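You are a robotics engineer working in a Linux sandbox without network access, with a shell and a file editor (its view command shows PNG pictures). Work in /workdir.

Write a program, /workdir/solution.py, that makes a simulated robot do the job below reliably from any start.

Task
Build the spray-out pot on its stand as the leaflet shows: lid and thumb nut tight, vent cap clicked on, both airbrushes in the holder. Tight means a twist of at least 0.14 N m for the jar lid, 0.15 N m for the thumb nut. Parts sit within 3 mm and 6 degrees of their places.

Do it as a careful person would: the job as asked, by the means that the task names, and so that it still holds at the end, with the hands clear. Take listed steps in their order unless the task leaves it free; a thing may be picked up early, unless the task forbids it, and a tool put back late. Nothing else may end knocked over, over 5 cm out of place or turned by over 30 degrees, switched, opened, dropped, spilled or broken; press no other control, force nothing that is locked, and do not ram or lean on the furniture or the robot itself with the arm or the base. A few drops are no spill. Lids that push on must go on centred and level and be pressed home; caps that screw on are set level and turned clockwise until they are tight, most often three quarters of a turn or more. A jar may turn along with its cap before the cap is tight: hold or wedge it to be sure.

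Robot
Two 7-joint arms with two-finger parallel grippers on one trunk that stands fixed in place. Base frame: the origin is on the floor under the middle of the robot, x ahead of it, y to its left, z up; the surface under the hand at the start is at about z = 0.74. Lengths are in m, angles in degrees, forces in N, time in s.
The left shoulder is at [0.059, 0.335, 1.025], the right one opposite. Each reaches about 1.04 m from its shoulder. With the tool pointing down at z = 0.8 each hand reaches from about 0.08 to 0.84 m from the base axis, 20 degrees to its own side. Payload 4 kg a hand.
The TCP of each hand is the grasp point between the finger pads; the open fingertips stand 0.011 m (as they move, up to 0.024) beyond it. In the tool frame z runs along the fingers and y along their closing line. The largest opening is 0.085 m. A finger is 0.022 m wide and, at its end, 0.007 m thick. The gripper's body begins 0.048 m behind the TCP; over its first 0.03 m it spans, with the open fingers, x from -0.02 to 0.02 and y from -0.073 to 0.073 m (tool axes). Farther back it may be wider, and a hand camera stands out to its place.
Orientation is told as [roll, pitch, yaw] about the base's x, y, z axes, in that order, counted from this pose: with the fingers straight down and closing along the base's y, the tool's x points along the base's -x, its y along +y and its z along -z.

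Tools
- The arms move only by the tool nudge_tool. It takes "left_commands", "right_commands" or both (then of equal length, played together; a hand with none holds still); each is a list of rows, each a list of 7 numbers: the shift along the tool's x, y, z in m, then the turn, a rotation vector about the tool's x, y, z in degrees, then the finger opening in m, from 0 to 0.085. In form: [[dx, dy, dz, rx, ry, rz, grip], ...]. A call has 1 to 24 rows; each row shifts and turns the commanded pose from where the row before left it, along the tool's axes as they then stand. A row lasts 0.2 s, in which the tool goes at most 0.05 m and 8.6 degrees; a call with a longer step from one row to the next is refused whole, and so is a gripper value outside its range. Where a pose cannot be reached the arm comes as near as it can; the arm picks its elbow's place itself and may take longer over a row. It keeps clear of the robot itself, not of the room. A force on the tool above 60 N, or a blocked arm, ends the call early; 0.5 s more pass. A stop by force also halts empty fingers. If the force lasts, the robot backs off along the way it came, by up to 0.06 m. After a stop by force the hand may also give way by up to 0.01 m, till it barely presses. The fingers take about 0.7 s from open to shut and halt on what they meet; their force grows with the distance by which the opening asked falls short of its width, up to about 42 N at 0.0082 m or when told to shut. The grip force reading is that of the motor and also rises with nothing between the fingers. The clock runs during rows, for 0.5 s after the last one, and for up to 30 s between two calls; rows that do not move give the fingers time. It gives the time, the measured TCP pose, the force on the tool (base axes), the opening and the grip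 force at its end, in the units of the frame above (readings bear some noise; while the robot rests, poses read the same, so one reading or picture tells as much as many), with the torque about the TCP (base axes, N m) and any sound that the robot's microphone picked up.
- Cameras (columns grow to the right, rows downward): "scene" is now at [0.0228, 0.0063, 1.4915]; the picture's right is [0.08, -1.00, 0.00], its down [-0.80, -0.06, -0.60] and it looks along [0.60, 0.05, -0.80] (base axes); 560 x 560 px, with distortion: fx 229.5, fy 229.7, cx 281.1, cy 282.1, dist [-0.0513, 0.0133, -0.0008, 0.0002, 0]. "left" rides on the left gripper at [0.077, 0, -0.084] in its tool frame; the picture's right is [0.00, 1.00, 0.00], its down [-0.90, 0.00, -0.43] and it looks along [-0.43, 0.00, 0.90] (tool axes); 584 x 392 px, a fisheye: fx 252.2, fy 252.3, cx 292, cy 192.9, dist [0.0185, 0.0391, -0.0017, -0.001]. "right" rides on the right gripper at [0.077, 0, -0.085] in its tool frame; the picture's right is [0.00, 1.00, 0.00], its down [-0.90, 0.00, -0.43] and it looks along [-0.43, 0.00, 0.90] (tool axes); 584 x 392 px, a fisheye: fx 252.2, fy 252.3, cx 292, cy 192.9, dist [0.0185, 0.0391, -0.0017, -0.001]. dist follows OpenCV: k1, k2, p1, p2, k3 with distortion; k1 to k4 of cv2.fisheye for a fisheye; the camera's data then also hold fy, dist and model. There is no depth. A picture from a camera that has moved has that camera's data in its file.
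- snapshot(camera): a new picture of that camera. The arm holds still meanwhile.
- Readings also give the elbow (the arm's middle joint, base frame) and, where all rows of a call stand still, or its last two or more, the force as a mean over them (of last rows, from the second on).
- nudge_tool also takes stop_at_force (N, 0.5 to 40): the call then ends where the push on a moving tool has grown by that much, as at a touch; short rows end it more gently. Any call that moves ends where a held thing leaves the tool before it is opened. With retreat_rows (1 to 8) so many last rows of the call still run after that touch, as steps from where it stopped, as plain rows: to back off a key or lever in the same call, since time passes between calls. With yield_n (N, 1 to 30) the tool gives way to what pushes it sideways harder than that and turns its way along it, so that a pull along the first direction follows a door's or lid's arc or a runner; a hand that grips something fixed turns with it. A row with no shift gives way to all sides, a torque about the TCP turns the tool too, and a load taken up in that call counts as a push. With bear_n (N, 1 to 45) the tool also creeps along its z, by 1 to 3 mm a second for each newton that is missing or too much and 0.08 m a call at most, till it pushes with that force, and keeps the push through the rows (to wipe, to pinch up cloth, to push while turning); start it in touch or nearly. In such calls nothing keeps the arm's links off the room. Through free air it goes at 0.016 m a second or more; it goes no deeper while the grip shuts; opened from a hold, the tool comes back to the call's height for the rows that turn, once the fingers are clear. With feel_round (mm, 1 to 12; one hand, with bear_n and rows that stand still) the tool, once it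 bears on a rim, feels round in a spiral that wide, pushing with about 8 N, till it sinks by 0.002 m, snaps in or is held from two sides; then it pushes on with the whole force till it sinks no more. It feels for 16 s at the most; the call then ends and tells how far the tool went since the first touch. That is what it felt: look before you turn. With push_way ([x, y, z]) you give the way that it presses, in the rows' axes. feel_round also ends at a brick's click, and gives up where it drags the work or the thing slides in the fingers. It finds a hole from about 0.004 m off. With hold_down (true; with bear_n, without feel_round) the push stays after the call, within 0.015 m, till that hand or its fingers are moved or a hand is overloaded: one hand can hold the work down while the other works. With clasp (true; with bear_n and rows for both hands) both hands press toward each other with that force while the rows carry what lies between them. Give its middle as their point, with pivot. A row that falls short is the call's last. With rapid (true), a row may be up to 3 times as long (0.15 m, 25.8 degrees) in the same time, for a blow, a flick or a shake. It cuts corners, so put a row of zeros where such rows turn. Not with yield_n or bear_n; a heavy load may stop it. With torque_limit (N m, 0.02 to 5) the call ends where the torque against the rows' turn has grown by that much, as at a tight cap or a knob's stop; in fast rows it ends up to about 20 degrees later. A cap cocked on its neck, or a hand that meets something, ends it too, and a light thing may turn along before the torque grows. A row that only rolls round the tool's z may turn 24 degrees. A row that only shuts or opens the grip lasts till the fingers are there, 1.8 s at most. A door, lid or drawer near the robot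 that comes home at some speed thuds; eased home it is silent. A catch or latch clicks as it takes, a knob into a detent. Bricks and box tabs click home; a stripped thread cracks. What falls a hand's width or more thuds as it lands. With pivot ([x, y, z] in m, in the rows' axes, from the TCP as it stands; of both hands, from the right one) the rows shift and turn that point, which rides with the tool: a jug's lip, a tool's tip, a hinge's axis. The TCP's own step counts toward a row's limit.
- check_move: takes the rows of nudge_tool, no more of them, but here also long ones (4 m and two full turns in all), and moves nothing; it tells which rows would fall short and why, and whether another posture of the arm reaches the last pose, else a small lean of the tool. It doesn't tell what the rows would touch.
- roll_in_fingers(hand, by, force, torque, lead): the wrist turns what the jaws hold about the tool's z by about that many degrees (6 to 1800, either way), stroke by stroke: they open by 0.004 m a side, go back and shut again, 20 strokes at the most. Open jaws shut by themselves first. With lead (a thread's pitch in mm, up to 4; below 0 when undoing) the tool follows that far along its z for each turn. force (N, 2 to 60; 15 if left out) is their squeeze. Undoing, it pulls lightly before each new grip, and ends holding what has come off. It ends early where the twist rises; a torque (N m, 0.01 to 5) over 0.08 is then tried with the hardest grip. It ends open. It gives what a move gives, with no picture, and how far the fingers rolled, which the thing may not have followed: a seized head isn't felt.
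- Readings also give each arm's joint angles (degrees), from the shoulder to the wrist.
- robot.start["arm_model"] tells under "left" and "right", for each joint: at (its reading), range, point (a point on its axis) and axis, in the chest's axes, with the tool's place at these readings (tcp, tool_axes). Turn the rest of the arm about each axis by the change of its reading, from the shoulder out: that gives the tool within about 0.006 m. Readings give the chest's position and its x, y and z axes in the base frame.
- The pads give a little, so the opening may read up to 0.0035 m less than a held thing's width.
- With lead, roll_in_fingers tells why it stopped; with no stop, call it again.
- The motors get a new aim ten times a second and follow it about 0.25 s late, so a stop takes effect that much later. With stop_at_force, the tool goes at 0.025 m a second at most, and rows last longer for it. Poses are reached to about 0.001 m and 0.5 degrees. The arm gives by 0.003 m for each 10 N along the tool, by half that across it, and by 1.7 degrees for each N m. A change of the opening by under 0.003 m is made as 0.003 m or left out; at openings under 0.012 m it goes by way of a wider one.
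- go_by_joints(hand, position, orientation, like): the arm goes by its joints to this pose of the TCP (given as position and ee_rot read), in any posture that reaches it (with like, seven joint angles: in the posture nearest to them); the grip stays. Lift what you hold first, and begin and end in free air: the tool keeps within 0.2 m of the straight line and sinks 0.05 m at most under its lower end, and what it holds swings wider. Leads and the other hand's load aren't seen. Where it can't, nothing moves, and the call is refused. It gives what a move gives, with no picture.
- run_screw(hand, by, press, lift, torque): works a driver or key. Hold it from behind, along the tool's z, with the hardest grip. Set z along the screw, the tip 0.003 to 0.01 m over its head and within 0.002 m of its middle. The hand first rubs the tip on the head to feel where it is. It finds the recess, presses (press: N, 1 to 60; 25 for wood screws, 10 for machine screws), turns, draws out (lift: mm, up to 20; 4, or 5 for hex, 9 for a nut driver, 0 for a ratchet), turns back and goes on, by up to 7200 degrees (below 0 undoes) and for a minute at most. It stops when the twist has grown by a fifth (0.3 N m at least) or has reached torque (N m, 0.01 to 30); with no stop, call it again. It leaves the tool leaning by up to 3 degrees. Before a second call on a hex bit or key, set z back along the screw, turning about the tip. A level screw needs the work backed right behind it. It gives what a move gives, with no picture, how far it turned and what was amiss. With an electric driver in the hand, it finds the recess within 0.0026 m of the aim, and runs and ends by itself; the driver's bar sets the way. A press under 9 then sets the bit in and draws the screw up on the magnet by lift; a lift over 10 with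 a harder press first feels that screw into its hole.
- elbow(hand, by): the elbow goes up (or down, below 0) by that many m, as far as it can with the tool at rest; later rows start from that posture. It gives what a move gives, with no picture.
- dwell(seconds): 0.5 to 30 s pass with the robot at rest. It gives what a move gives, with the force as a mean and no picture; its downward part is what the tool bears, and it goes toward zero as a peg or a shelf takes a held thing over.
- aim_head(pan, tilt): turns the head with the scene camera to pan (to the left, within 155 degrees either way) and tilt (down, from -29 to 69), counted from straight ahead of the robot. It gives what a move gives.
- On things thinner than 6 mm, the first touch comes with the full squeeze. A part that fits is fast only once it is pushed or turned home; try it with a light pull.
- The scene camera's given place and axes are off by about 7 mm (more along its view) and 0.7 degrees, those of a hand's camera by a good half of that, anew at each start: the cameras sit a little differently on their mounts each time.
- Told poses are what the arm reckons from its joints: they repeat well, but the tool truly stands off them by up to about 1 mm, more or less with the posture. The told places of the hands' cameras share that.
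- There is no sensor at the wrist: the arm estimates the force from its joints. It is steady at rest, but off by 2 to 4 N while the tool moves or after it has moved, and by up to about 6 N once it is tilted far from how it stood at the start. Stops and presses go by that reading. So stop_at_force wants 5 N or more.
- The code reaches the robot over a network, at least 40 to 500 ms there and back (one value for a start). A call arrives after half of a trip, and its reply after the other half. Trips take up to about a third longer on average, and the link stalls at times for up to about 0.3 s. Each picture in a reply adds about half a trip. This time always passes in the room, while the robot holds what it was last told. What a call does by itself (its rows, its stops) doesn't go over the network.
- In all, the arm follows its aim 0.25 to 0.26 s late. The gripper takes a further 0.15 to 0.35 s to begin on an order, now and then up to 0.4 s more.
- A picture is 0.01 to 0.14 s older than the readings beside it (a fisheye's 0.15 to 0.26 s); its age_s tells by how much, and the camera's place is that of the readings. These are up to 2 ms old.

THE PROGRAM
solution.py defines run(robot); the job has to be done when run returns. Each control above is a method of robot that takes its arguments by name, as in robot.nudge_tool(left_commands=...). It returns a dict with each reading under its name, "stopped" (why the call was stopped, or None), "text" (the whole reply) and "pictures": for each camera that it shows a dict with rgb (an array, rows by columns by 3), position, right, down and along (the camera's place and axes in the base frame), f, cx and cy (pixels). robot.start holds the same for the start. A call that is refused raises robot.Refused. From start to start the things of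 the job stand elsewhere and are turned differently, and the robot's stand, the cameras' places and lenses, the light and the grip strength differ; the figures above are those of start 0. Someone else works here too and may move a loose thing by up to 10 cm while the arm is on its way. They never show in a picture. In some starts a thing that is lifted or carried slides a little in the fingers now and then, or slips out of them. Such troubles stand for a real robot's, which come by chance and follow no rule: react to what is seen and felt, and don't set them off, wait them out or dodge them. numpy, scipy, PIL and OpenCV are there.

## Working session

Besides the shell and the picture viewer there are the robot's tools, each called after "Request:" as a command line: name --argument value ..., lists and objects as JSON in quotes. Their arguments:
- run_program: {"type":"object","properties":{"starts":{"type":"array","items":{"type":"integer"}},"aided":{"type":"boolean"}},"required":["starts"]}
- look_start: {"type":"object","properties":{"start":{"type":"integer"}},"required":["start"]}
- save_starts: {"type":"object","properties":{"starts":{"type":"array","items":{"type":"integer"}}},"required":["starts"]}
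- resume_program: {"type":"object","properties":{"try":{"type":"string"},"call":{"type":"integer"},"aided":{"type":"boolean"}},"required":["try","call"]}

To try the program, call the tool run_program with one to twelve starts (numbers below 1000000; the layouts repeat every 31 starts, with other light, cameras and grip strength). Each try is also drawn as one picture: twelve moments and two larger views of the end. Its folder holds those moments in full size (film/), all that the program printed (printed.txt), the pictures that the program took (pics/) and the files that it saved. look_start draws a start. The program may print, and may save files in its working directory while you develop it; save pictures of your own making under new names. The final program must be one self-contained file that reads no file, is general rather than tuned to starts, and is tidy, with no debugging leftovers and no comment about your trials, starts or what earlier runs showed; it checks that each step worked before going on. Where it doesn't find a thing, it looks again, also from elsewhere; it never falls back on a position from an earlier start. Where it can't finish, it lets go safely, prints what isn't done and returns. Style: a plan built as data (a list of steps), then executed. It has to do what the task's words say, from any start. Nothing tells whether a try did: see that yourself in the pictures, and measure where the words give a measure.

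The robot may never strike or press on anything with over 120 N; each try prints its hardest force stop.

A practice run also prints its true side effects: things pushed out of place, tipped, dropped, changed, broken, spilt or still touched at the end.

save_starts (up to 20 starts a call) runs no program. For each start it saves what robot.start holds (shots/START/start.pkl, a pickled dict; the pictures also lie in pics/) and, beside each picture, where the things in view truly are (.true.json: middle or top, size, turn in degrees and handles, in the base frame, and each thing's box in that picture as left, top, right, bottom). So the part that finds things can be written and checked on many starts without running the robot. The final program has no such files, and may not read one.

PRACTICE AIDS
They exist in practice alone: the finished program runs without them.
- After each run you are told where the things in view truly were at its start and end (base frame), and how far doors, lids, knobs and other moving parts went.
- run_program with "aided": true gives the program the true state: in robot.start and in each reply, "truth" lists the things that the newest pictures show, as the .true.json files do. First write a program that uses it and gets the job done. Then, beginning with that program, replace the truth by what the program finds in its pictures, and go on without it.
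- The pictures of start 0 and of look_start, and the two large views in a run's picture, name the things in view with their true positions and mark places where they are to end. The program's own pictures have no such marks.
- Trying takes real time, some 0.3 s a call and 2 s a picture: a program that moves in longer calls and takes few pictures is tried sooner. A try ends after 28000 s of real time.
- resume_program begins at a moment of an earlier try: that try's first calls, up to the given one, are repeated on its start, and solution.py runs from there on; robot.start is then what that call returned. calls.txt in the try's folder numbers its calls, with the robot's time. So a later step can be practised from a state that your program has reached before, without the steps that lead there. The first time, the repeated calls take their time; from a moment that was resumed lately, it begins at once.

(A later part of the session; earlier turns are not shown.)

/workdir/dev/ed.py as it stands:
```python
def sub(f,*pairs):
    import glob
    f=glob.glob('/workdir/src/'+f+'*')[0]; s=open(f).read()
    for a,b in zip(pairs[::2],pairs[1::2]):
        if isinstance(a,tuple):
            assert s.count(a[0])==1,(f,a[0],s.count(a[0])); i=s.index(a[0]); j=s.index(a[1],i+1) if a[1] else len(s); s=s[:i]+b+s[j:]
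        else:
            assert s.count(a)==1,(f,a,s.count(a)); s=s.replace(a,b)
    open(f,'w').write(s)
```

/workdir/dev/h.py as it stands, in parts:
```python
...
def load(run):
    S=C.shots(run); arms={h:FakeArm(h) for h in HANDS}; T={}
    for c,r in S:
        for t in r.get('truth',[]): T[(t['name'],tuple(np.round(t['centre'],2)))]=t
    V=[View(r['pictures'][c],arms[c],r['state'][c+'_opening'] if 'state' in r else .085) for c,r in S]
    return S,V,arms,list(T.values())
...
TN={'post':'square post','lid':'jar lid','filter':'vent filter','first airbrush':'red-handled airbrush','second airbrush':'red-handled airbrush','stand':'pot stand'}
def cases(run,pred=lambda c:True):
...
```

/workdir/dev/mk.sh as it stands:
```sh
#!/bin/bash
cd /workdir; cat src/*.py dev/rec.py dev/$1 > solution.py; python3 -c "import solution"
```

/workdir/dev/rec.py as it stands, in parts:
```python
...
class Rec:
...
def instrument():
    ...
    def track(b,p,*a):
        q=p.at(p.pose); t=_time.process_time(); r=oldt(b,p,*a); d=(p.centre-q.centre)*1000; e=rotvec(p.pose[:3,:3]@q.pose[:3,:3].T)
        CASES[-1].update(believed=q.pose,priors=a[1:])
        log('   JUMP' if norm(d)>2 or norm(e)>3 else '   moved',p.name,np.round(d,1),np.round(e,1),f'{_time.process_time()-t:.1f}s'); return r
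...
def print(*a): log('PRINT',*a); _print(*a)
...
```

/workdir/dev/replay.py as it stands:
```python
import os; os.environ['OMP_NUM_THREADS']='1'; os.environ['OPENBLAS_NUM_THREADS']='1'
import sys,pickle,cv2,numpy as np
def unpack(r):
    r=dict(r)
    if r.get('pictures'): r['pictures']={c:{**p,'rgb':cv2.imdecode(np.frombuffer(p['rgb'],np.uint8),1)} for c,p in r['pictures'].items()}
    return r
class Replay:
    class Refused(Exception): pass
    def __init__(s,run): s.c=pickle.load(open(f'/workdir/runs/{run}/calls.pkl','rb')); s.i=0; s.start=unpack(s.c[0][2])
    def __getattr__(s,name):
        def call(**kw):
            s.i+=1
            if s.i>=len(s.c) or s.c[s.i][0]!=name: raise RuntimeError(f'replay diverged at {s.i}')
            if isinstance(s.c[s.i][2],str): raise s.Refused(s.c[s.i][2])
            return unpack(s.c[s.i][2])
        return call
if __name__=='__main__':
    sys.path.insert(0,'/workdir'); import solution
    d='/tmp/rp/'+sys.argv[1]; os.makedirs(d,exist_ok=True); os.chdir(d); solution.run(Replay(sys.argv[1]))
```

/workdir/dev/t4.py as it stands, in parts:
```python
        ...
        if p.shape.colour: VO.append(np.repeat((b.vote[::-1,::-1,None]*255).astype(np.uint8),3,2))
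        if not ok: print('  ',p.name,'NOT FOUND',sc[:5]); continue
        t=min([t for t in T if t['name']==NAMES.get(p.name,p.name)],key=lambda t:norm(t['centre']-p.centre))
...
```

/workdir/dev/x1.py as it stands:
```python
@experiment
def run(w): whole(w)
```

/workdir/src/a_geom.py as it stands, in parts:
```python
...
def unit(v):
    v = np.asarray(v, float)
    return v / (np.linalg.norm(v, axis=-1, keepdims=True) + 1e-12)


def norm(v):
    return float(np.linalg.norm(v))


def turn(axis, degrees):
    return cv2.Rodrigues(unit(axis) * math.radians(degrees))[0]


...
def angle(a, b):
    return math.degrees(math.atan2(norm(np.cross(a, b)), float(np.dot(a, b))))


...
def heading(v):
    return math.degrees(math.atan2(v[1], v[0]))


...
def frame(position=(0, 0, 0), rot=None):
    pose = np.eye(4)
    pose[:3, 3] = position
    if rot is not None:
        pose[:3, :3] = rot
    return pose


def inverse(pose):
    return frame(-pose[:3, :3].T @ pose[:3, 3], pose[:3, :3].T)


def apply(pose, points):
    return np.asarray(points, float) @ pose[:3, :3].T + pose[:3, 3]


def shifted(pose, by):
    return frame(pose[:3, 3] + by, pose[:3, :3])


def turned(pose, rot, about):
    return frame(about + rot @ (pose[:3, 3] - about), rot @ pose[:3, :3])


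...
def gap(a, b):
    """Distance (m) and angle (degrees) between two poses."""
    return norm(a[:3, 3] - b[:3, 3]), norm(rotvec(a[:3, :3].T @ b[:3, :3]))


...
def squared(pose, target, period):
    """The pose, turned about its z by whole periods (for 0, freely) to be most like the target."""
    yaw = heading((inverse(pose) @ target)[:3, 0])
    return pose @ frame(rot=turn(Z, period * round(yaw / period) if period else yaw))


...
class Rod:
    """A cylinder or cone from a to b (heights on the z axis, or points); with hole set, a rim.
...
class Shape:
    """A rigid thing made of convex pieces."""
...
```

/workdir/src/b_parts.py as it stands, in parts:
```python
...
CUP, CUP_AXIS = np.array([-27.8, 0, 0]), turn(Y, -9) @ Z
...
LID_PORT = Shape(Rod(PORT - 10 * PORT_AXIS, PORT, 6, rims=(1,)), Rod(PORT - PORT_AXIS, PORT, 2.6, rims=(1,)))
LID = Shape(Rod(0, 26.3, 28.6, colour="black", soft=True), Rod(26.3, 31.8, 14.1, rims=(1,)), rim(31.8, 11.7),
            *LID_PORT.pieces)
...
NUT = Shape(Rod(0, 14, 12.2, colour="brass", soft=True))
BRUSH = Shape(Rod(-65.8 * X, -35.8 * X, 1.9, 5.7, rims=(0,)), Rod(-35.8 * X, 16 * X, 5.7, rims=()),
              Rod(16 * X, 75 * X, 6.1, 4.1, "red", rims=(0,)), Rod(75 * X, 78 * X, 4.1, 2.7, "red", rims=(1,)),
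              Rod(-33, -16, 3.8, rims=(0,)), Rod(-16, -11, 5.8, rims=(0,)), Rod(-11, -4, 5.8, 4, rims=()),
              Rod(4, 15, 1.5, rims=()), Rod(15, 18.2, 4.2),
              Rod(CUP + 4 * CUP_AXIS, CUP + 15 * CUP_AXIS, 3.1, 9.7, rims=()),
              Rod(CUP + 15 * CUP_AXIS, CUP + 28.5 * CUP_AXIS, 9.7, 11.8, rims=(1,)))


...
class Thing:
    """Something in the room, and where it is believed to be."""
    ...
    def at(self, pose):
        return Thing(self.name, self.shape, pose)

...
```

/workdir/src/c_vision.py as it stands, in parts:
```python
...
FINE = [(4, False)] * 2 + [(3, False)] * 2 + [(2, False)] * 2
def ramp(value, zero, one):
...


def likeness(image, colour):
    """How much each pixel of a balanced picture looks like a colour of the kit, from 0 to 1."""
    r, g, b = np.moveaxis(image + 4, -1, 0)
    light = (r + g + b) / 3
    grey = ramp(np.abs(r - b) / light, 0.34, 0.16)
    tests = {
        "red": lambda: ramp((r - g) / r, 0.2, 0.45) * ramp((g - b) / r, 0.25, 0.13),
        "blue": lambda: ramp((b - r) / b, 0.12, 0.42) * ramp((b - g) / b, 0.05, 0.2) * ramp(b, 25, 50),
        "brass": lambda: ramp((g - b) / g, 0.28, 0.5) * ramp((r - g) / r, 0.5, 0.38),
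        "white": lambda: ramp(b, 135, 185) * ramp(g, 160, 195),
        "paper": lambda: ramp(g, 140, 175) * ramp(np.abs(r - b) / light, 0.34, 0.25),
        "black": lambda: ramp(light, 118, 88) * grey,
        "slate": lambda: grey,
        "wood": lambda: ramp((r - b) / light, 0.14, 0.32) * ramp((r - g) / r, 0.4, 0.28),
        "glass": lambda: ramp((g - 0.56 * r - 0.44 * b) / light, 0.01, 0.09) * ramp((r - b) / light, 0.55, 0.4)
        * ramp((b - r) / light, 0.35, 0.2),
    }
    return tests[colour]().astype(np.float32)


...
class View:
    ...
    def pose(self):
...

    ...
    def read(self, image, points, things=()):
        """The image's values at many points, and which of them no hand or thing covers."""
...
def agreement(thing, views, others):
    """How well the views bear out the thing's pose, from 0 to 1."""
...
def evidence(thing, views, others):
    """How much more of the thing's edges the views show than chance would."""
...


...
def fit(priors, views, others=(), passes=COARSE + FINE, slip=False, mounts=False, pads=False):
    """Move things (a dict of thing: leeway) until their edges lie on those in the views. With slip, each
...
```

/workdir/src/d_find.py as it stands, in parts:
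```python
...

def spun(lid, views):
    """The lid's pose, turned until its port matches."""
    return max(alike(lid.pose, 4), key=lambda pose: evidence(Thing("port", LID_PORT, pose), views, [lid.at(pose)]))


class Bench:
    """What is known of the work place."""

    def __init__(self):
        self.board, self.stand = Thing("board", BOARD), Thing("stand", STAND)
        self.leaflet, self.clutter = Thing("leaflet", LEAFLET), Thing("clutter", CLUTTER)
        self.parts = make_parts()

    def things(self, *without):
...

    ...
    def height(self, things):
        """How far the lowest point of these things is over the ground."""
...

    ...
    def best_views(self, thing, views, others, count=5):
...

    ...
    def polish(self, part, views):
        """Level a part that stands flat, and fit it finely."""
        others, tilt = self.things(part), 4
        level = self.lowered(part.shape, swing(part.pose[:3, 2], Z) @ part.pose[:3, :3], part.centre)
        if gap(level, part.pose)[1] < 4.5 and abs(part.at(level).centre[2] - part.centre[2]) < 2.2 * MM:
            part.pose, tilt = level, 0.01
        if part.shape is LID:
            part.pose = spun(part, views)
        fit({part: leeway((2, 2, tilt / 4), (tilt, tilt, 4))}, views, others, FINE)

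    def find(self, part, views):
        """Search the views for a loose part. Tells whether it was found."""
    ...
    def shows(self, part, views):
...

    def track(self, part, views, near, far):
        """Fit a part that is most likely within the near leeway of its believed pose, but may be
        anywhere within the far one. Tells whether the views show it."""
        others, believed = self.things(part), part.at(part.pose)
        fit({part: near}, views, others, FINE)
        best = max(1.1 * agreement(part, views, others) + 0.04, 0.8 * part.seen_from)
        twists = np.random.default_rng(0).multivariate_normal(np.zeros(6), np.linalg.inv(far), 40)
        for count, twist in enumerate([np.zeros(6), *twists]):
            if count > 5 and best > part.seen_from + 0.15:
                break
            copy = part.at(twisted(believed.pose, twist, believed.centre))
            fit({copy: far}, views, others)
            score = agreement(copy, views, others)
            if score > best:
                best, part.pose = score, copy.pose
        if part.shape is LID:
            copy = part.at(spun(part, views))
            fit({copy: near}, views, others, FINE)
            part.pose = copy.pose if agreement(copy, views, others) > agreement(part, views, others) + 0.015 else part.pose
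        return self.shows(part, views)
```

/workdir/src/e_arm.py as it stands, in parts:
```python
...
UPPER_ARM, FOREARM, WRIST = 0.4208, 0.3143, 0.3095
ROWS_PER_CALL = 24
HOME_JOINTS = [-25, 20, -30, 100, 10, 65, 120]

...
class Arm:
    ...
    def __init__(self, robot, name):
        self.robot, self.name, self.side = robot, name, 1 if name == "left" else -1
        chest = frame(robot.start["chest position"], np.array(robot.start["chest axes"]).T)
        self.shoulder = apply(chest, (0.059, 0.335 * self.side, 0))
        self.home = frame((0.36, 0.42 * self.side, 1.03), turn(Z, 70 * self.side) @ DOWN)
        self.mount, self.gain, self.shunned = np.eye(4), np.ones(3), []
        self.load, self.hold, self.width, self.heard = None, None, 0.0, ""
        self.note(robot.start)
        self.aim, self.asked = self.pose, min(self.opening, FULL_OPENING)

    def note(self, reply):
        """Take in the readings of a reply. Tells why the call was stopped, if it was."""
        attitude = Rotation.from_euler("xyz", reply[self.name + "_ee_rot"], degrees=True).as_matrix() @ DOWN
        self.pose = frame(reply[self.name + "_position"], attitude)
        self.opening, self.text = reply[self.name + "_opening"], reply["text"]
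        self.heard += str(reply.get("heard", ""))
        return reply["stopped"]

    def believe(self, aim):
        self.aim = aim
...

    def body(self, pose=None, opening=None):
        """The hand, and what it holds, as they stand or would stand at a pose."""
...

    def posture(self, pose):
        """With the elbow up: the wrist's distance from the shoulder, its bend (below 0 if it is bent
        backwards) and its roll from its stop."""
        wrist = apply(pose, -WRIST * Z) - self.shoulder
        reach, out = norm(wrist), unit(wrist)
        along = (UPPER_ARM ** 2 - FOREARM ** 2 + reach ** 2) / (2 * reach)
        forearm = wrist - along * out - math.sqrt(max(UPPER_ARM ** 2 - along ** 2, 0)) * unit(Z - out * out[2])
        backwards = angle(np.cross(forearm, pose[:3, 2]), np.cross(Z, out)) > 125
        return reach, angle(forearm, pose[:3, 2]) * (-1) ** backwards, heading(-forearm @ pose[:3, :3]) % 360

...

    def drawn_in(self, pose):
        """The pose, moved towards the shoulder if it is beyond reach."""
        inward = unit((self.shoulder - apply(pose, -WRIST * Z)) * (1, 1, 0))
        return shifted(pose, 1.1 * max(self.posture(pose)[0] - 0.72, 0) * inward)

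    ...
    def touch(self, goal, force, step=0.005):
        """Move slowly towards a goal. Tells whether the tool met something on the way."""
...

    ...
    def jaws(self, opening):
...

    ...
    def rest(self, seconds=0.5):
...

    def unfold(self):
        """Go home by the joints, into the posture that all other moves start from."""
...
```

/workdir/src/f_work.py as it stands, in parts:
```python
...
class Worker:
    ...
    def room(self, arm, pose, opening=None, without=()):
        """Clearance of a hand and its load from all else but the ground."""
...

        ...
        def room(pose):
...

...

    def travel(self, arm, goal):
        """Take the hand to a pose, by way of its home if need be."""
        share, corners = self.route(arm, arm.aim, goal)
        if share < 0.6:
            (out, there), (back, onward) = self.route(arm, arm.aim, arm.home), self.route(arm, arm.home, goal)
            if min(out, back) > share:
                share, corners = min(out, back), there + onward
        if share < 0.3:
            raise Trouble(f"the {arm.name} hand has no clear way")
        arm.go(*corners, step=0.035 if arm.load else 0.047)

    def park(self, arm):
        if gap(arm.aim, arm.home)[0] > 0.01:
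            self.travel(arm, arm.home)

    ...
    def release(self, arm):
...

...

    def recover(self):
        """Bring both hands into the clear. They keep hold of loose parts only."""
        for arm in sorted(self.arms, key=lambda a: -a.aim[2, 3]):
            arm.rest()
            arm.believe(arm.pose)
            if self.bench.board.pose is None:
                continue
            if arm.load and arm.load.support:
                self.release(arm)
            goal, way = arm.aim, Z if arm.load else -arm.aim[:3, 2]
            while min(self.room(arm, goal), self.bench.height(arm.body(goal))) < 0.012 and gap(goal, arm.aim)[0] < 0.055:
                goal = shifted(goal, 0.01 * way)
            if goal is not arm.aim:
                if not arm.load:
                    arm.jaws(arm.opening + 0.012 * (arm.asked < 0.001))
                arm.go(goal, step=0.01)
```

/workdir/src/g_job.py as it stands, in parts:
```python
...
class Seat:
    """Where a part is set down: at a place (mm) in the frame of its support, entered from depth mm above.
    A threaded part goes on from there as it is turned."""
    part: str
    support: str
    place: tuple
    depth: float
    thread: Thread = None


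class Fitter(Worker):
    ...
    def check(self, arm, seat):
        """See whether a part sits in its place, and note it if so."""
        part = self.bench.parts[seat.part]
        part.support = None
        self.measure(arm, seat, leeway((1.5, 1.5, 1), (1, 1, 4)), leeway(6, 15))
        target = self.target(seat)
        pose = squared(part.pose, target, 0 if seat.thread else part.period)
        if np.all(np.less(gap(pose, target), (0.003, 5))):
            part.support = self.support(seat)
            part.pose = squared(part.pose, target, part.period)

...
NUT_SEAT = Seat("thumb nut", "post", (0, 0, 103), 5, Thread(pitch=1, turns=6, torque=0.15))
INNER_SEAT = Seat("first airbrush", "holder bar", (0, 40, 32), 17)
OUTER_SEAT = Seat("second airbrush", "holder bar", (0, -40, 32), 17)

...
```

```bash
cd /workdir; python3 - <<'E'
import pickle,numpy as np
for run in ('021_start14','022_start14'):
  c=pickle.load(open(f'runs/{run}/calls.pkl','rb'))
  for h in ('right','left'):
    last=None
    for i,(n,kw,r) in enumerate(c):
        if isinstance(r,dict) and (h+'_commands' in kw or kw.get('hand')==h) and abs(abs(r[h+'_position'][1])-.42)<.005: print(run,h,i,n,r[h+'_joint angles'],r[h+'_elbow'])
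E
```

```text
021_start14 right 2 go_by_joints [-38.5, 3.1, -22.5, 106.7, 1.1, 70.4, 125.6] [0.0719, -0.3469, 1.4451]
021_start14 right 9 nudge_tool [-40.5, 3.2, -24.3, 106.7, 1.2, 70.3, 125.6] [0.072, -0.348, 1.445]
021_start14 right 41 nudge_tool [-17.2, 2.4, -0.7, 107.1, 0.4, 70.6, 126.6] [0.0749, -0.3399, 1.4453]
021_start14 right 99 nudge_tool [87.4, -22.7, 82.8, 108.7, 23.1, 75.8, 98.7] [0.0639, -0.487, 1.4149]
021_start14 left 1 go_by_joints [-33.5, 2.9, -17.1, 106.8, 0.7, 70.4, 126.1] [0.0729, 0.3451, 1.4451]
021_start14 left 25 nudge_tool [-18.1, 2.5, -1.0, 107.0, 0.0, 70.6, 127.3] [0.0759, 0.341, 1.4451]
021_start14 left 42 nudge_tool [-17.9, 2.5, -1.0, 107.2, 0.0, 70.4, 127.1] [0.0749, 0.3412, 1.4452]
021_start14 left 66 nudge_tool [-21.4, 1.9, -3.9, 107.7, -0.3, 70.0, 127.3] [0.071, 0.34, 1.445]
022_start14 right 26 nudge_tool [-42.0, 3.3, -26.4, 106.6, 1.6, 70.4, 124.8] [0.0721, -0.3489, 1.4449]
022_start14 right 125 nudge_tool [-139.3, -7.9, -111.5, 105.9, -7.8, 71.4, 140.1] [0.0989, -0.2781, 1.4411]
022_start14 right 143 nudge_tool [-137.9, -8.1, -109.9, 106.1, -8.1, 71.1, 140.7] [0.0991, -0.2761, 1.4411]
022_start14 right 178 nudge_tool [-135.3, -8.2, -107.3, 106.1, -8.3, 71.4, 140.1] [0.097, -0.2741, 1.44]
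022_start14 right 221 nudge_tool [-135.7, -9.5, -105.9, 105.8, -9.9, 71.8, 142.8] [0.1048, -0.2681, 1.4388]
022_start14 right 636 nudge_tool [-130.3, -12.5, -98.0, 105.7, -12.9, 73.0, 146.1] [0.1129, -0.2479, 1.4342]
022_start14 left 1 nudge_tool [-21.3, 2.1, -4.1, 107.6, -0.2, 70.0, 127.3] [0.072, 0.3401, 1.4452]
022_start14 left 50 nudge_tool [-3.5, 2.1, 13.6, 107.6, -0.4, 70.7, 127.0] [0.077, 0.337, 1.4451]
022_start14 left 58 nudge_tool [-3.6, 2.0, 13.7, 107.8, -0.4, 70.7, 127.2] [0.076, 0.3371, 1.4447]
022_start14 left 261 nudge_tool [-80.1, 9.7, -71.0, 106.1, 9.5, 70.5, 116.4] [0.0621, 0.3962, 1.4409]
022_start14 left 286 nudge_tool [-48.6, 3.9, -33.6, 106.5, 2.3, 70.3, 124.1] [0.072, 0.353, 1.4449]
022_start14 left 311 nudge_tool [-48.5, 3.9, -33.9, 106.2, 2.5, 70.7, 123.9] [0.0721, 0.353, 1.445]
022_start14 left 382 nudge_tool [-24.2, 2.7, -7.6, 107.5, 0.3, 69.7, 126.6] [0.075, 0.3429, 1.445]
022_start14 left 408 nudge_tool [-24.7, 2.3, -8.0, 107.2, 0.3, 70.3, 126.4] [0.0718, 0.3421, 1.4449]
022_start14 left 432 nudge_tool [-25.0, 2.6, -8.5, 107.3, 0.5, 70.2, 126.1] [0.0742, 0.3418, 1.445]
022_start14 left 472 nudge_tool [-0.3, 1.9, 16.7, 107.6, -0.3, 70.6, 127.2] [0.076, 0.336, 1.445]
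022_start14 left 497 nudge_tool [-2.7, 2.0, 15.3, 107.8, -0.8, 70.2, 128.4] [0.076, 0.336, 1.445]
022_start14 left 522 nudge_tool [-1.3, 2.0, 16.0, 107.9, -0.4, 70.1, 127.2] [0.076, 0.3359, 1.4451]
022_start14 left 562 nudge_tool [1.6, 1.1, 19.0, 108.6, -0.4, 69.8, 127.3] [0.0699, 0.335, 1.4449]
022_start14 left 635 nudge_tool [-0.1, 1.9, 17.5, 107.7, -0.6, 70.7, 127.5] [0.0759, 0.3359, 1.4449]
```

```bash
cd /workdir; python3 - <<'E'
exec(open('/workdir/dev/ed.py').read())
sub('b',
'''BRUSH = Shape(Rod(-65.8 * X, -35.8 * X, 1.9, 5.7, rims=(0,)), Rod(-35.8 * X, 16 * X, 5.7, rims=()),
              Rod(16 * X, 75 * X, 6.1, 4.1, "red", rims=(0,)), Rod(75 * X, 78 * X, 4.1, 2.7, "red", rims=(1,)),
              Rod(-33, -16, 3.8, rims=(0,)), Rod(-16, -11, 5.8, rims=(0,)), Rod(-11, -4, 5.8, 4, rims=()),
              Rod(4, 15, 1.5, rims=()), Rod(15, 18.2, 4.2),
              Rod(CUP + 4 * CUP_AXIS, CUP + 15 * CUP_AXIS, 3.1, 9.7, rims=()),
              Rod(CUP + 15 * CUP_AXIS, CUP + 28.5 * CUP_AXIS, 9.7, 11.8, rims=(1,)))
''','''BRUSH_FITTINGS = Shape(Rod(-33, -16, 3.8, rims=(0,)), Rod(-16, -11, 5.8, rims=(0,)), Rod(-11, -4, 5.8, 4, rims=()),
                       Rod(4, 15, 1.5, rims=()), Rod(15, 18.2, 4.2),
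                       Rod(CUP + 4 * CUP_AXIS, CUP + 15 * CUP_AXIS, 3.1, 9.7, rims=()),
                       Rod(CUP + 15 * CUP_AXIS, CUP + 28.5 * CUP_AXIS, 9.7, 11.8, rims=(1,)))
BRUSH = Shape(Rod(-65.8 * X, -35.8 * X, 1.9, 5.7, rims=(0,)), Rod(-35.8 * X, 16 * X, 5.7, rims=()),
              Rod(16 * X, 75 * X, 6.1, 4.1, "red", rims=(0,)), Rod(75 * X, 78 * X, 4.1, 2.7, "red", rims=(1,)),
              *BRUSH_FITTINGS.pieces)

# The small features that tell how a shape that is otherwise round is turned: about which axis, by which angles.
TELLTALES = {LID: (LID_PORT, Z, range(0, 360, 4)), BRUSH: (BRUSH_FITTINGS, X, range(-40, 41, 2))}
''')
sub('c','''"white": lambda: ramp(b, 135, 185) * ramp(g, 160, 195),''','''"white": lambda: 0.4 * ramp(light, 75, 115) * grey + 0.6 * ramp(b, 135, 185) * ramp(g, 160, 195),''')
sub('d',('def spun(lid, views):','class Bench:'),'''def spun(thing, views, others):
    """The thing's pose, turned about its axis until its telltale matches."""
    feature, axis, angles = TELLTALES[thing.shape]
    return max((thing.pose @ frame(rot=turn(axis, degrees)) for degrees in angles),
               key=lambda pose: evidence(Thing("telltale", feature, pose), views, [thing.at(pose), *others]))


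''',
'''        if part.shape is LID:
            part.pose = spun(part, views)
''','''        if part.shape in TELLTALES:
            part.pose = spun(part, views, others)
''',
('''        if part.shape is LID:
            copy = part.at(spun''','''        return self.shows(part, views)'''),
'''        if part.shape in TELLTALES:
            copy = part.at(spun(part, views, others))
            fit({copy: near}, views, others, FINE)
            if agreement(copy, views, others) > agreement(part, views, others) + 0.01:
                part.pose = copy.pose
''')
E
cd dev; cat > t14.py <<'E'
from h import *
names=sys.argv[1]
for run in sys.argv[2:]:
  for c,b,p,V in cases(run,lambda c:names in c['part']):
    T=[t for t in c['truth'] if t['name']==TN.get(p.name,p.name)]
    old=p.pose; t0=time.process_time()
    if c['kind']=='find': p.pose=None; ok=b.find(p,V); V=b.best_views(p,V,b.things(p)) if ok else V
    elif 'believed' in c: p.pose=c['believed']; ok=b.track(p,V,*c['priors'])
    else: ok=b.shows(p,V)
    if p.pose is None: print(c['n'],'NOT FOUND'); continue
    t=min(T,key=lambda t:norm(t['centre']-p.centre)) if T else None
    print(run,c['n'],c['kind'],c['where'][-1],ok,'ag %.2f'%agreement(p,V,b.things(p)),'tilt %.1f yaw %.1f'%(angle(p.pose[:3,2],Z),heading(p.pose[:3,0])),t and (t['tilt'],t['yaw'],np.round((p.centre-t['centre'])*1000,1)),'%.1fs'%(time.process_time()-t0))
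E
python3 t14.py filter 021_start14 022_start14;  python3 t14.py airbrush 021_start14 022_start14; python3 t14.py lid 022_start14; ls ../runs/*/cases.pkl
```

```text
021_start14 40 find survey True ag 0.58 tilt 0.0 yaw 4.9 (0, 16.0, array([ 0.3,  0.6, -0.7])) 4.8s
022_start14 194 shows pick True ag 0.64 tilt 0.1 yaw 5.2 (0, 16.0, array([ 0.5,  1. , -0.7])) 0.0s
022_start14 205 shows track True ag 0.36 tilt 0.3 yaw -29.8 (0, -19.0, array([ 0.4,  0.3, -0.6])) 0.9s
022_start14 225 find search True ag 0.61 tilt 0.0 yaw 2.3 (0, 11.0, array([-0.2, -0.3, -0.7])) 2.0s
022_start14 229 shows pick True ag 0.67 tilt 0.1 yaw 0.5 (0, 11.0, array([-0. ,  0.6, -0.7])) 0.0s
022_start14 240 shows track True ag 0.36 tilt 0.2 yaw -30.3 (0, -21.0, array([0.5, 0.5, 0.1])) 0.9s
022_start14 260 find search True ag 0.61 tilt 0.0 yaw 0.9 (0, 10.0, array([-0.2,  0. , -0.7])) 2.2s
022_start14 264 shows pick True ag 0.77 tilt 0.1 yaw 0.1 (0, 10.0, array([-0.7,  0.6, -0.7])) 0.0s
022_start14 275 shows track True ag 0.47 tilt 0.2 yaw 0.0 (0, 10.0, array([-0.3,  0.3, -0.5])) 0.9s
022_start14 285 shows track True ag 0.79 tilt 0.9 yaw 0.8 (0, 10.0, array([-0.5,  0.9, -1. ])) 0.2s
021_start14 40 find survey True ag 0.70 tilt 6.4 yaw -0.3 (6, -90.0, array([ 0.9,  0.7, -0.8])) 3.3s
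021_start14 40 find survey True ag 0.68 tilt 6.5 yaw -0.3 (6, -90.0, array([ 0.9,  0.9, -0.7])) 3.4s
022_start14 451 shows pick True ag 0.66 tilt 6.4 yaw -11.7 (8, -102.0, array([ 0.3,  0.7, -0.8])) 0.0s
022_start14 462 shows track True ag 0.72 tilt 5.8 yaw 0.4 (5, -90.0, array([-0.5, -0.1, -1. ])) 0.7s
022_start14 472 shows track True ag 0.65 tilt 5.4 yaw -1.7 (4, -92.0, array([ 0. ,  0.1, -1.2])) 0.7s
022_start14 477 shows pick True ag 0.69 tilt 5.2 yaw -1.8 (4, -92.0, array([-0.1,  0.3, -1.1])) 0.0s
022_start14 488 shows track True ag 0.75 tilt 2.5 yaw -0.3 (3, -90.0, array([ 0.2,  0.5, -0.1])) 0.6s
022_start14 496 shows track True ag 0.63 tilt 4.5 yaw -0.0 (4, -90.0, array([-0.5,  0. , -1.1])) 0.7s
022_start14 501 shows pick True ag 0.52 tilt 28.0 yaw -0.6 (4, -90.0, array([-0.3, -0.1, -1.2])) 0.0s
022_start14 512 shows track True ag 0.69 tilt 25.8 yaw -0.9 (25, -91.0, array([ 0.1,  1.1, -0.7])) 0.7s
022_start14 522 shows track False ag 0.00 tilt 6.5 yaw -1.6 (79, 162.0, array([135.6,  47.2, 120. ])) 3.0s
022_start14 536 find search True ag 0.54 tilt 80.3 yaw -134.1 (79, 162.0, array([-0. ,  0.6, -0.5])) 1.8s
022_start14 541 shows pick True ag 0.65 tilt 80.4 yaw -133.5 (79, 162.0, array([-0.6,  0.2, -0.5])) 0.0s
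022_start14 553 shows track True ag 0.51 tilt 0.3 yaw -1.6 (1, -92.0, array([ 0.9,  0.5, -0.2])) 0.8s
022_start14 561 shows track True ag 0.66 tilt 5.7 yaw -1.4 (4, -92.0, array([ 0.5,  0.2, -0.8])) 0.8s
022_start14 567 shows pick True ag 0.68 tilt 5.6 yaw -1.4 (4, -92.0, array([ 0.1,  0.1, -0.7])) 0.0s
022_start14 578 shows track True ag 0.74 tilt 0.6 yaw -0.5 (1, -91.0, array([ 0.1,  0.1, -0.4])) 0.7s
022_start14 586 shows track True ag 0.67 tilt 3.2 yaw -1.5 (4, -91.0, array([ 0.2,  0.8, -0.9])) 0.8s
022_start14 591 shows pick True ag 0.53 tilt 27.5 yaw -1.4 (4, -91.0, array([ 0.3, -0. , -0.7])) 0.0s
022_start14 602 shows track True ag 0.67 tilt 26.1 yaw -1.0 (25, -91.0, array([-0.2,  0.8, -1.2])) 0.7s
022_start14 612 shows track False ag 0.00 tilt 4.8 yaw -0.9 (87, 128.0, array([121.7, -19.3, 116.4])) 3.0s
022_start14 626 find search True ag 0.53 tilt 85.9 yaw 154.6 (87, 128.0, array([-0.3,  1.1, -0.6])) 1.9s
022_start14 631 shows pick True ag 0.69 tilt 86.0 yaw 154.5 (87, 128.0, array([-0.2,  1. , -0.6])) 0.0s
022_start14 643 shows track True ag 0.66 tilt 0.4 yaw -0.2 (1, -90.0, array([ 1.1,  0.7, -0.6])) 0.6s
022_start14 95 shows pick True ag 0.70 tilt 0.3 yaw -11.4 (0, -101.0, array([-0.2,  1.2,  0.3])) 0.0s
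022_start14 106 shows track True ag 0.58 tilt 0.3 yaw -29.9 (0, -120.0, array([0.3, 1.1, 0.6])) 0.5s
022_start14 114 shows track True ag 0.66 tilt 0.3 yaw -29.2 (0, -120.0, array([ 0.6,  0.9, -0.2])) 0.6s
022_start14 128 shows track True ag 0.49 tilt 0.6 yaw -28.1 (0, -119.0, array([ 0.5,  0.9, -0. ])) 0.6s
022_start14 136 shows track True ag 0.51 tilt 1.1 yaw 160.7 (0, 71.0, array([-0.2,  0. ,  0. ])) 0.6s
022_start14 143 shows track True ag 0.52 tilt 0.7 yaw -8.2 (0, -99.0, array([0.2, 0.3, 0.1])) 0.6s
022_start14 150 shows track True ag 0.54 tilt 1.1 yaw -179.1 (0, 91.0, array([ 0.1,  0.1, -0. ])) 0.6s
022_start14 157 shows track True ag 0.50 tilt 0.8 yaw 159.4 (0, 69.0, array([-0. ,  0.1, -0.1])) 0.6s
022_start14 164 shows track True ag 0.53 tilt 0.9 yaw 153.1 (0, 63.0, array([-0. , -0.1,  0.8])) 0.6s
022_start14 171 shows track True ag 0.52 tilt 0.9 yaw 153.8 (0, 64.0, array([-0.1,  0.1,  0.8])) 0.6s
022_start14 180 shows track True ag 0.50 tilt 0.6 yaw 154.1 (0, 64.0, array([-0.1,  0.1,  0.6])) 0.6s
022_start14 188 shows track True ag 0.53 tilt 0.2 yaw 0.2 (0, -90.0, array([0.2, 0.7, 0.8])) 0.6s
../runs/011_start7/cases.pkl
../runs/012_start7/cases.pkl
../runs/013_start7/cases.pkl
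../runs/014_start7/cases.pkl
../runs/015_start7/cases.pkl
../runs/016_start7/cases.pkl
../runs/017_start7/cases.pkl
../runs/018_start7/cases.pkl
../runs/019_start7/cases.pkl
../runs/020_start7/cases.pkl
../runs/021_start14/cases.pkl
../runs/022_start14/cases.pkl
```

```bash
cd /workdir; python3 - <<'E'
exec(open('/workdir/dev/ed.py').read())
sub('e',
'HOME_JOINTS = [-25, 20, -30, 100, 10, 65, 120]','HOME_JOINTS = [-22, 20, 0, 90, 0, 70, 130]',
'frame((0.36, 0.42 * self.side, 1.03)','frame((0.45, 0.5 * self.side, 1.03)',
'''        self.heard += str(reply.get("heard", ""))
''','''        joints = reply[self.name + "_joint angles"]
        self.tangled = abs(joints[0]) > 135 or abs(joints[2]) > 85 or abs(joints[4]) > 130 or joints[5] < 0
        self.heard += str(reply.get("heard", ""))
''',
('    def posture(self, pose):','    def drawn_in'),'''    def links(self, pose):
        """The upper arm and the forearm as vectors, with the elbow up."""
        wrist = apply(pose, -WRIST * Z) - self.shoulder
        reach, out = norm(wrist), unit(wrist)
        along = (UPPER_ARM ** 2 - FOREARM ** 2 + reach ** 2) / (2 * reach)
        upper_arm = along * out + math.sqrt(max(UPPER_ARM ** 2 - along ** 2, 0)) * unit(Z - out * out[2])
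        return upper_arm, wrist - upper_arm

    def posture(self, pose):
        """The wrist's distance from the shoulder, its bend (below 0: backwards) and its roll from its stop."""
        upper_arm, forearm = self.links(pose)
        backwards = angle(np.cross(forearm, pose[:3, 2]), np.cross(Z, upper_arm + forearm)) > 125
        bend = angle(forearm, pose[:3, 2]) * (-1) ** backwards
        return norm(upper_arm + forearm), bend, heading(-forearm @ pose[:3, :3]) % 360

    def strain(self, pose):
        """How awkward a pose is for the arm; infinite where it cannot be reached."""
        (reach, bend, roll), wrist = self.posture(pose), apply(pose, -WRIST * Z)
        across = -self.side * wrist[1]
        if not (0.3 < reach < 0.719 and 18 < bend < 110 and 4 < roll < 356 and across < 0.24):
            return math.inf
        elbow_out = self.links(pose)[0] @ unit((wrist - self.shoulder) * (1, 1, 0))
        excesses = [(reach - 0.69) / 0.03, (bend - 95) / 15, (38 - bend) / 10, (abs(roll - 180) - 125) / 50,
                    (across - 0.16) / 0.05, (0.08 - elbow_out) / 0.05]
        excesses += [6 - norm(wrist - apply(failed, -WRIST * Z)) / 0.02 for failed in self.shunned]
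        return sum(max(excess, 0) for excess in excesses)

''')
sub('f',
('    def travel(self, arm, goal):','        share, corners = self.route'),'''    def steer(self, arm, goal):
        """Take the hand to a pose, by way of its home if need be."""
''',
'''    def park(self, arm):''','''    def untangle(self, arm):
        """Bring an arm that has got into an odd posture back into its usual one. Tells whether it had to."""
        tangled = arm.tangled
        if tangled:
            self.steer(arm, arm.home)
            arm.unfold()
        return tangled

    def travel(self, arm, goal):
        self.untangle(arm)
        self.steer(arm, goal)
        if self.untangle(arm):
            self.steer(arm, goal)

    def park(self, arm):''',
('    def recover(self):',None),'''    def back_off(self, arm):
        """Feel a hand's way out into the clear, along its fingers or upwards."""
        back = -arm.aim[:3, 2]
        for way in (Z, unit(Z + back), back) if arm.load else (back, unit(Z + back), Z):
            goal = arm.aim
            while min(self.room(arm, goal), self.bench.height(arm.body(goal))) < 0.012 and gap(goal, arm.aim)[0] < 0.055:
                goal = shifted(goal, 0.01 * way)
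            if goal is arm.aim or not arm.touch(goal, 15):
                return

    def recover(self):
        """Bring both hands into the clear. They keep hold of loose parts only."""
        for arm in sorted(self.arms, key=lambda a: -a.aim[2, 3]):
            arm.rest()
            arm.believe(arm.pose)
            if arm.load and arm.load.support:
                self.release(arm)
            if not arm.load and arm.asked == 0:
                arm.jaws(arm.opening + 0.012)
            if self.bench.board.pose is not None:
                self.back_off(arm)
''')
sub('g',
'''    thread: Thread = None
''','''    thread: Thread = None
    lean: float = 5.0
''',
'''    A threaded part goes on from there as it is turned."""''','''    A threaded part goes on from there as it is turned. Seated, it may seem to lean by so many degrees."""''',
'''        pose = squared(part.pose, target, 0 if seat.thread else part.period)
        if np.all(np.less(gap(pose, target), (0.003, 5))):
''','''        off = inverse(target) @ squared(part.pose, target, 0 if seat.thread else part.period)
        if norm(off[:3, 3]) < 0.003 and angle(off[:3, 2], Z) < seat.lean and abs(heading(off[:3, 0])) < 4:
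''',
'(0, 40, 32), 17)','(0, 40, 32), 17, lean=7.5)','(0, -40, 32), 17)','(0, -40, 32), 17, lean=7.5)')
E
bash dev/mk.sh x1.py
```

```text
(no output)
```

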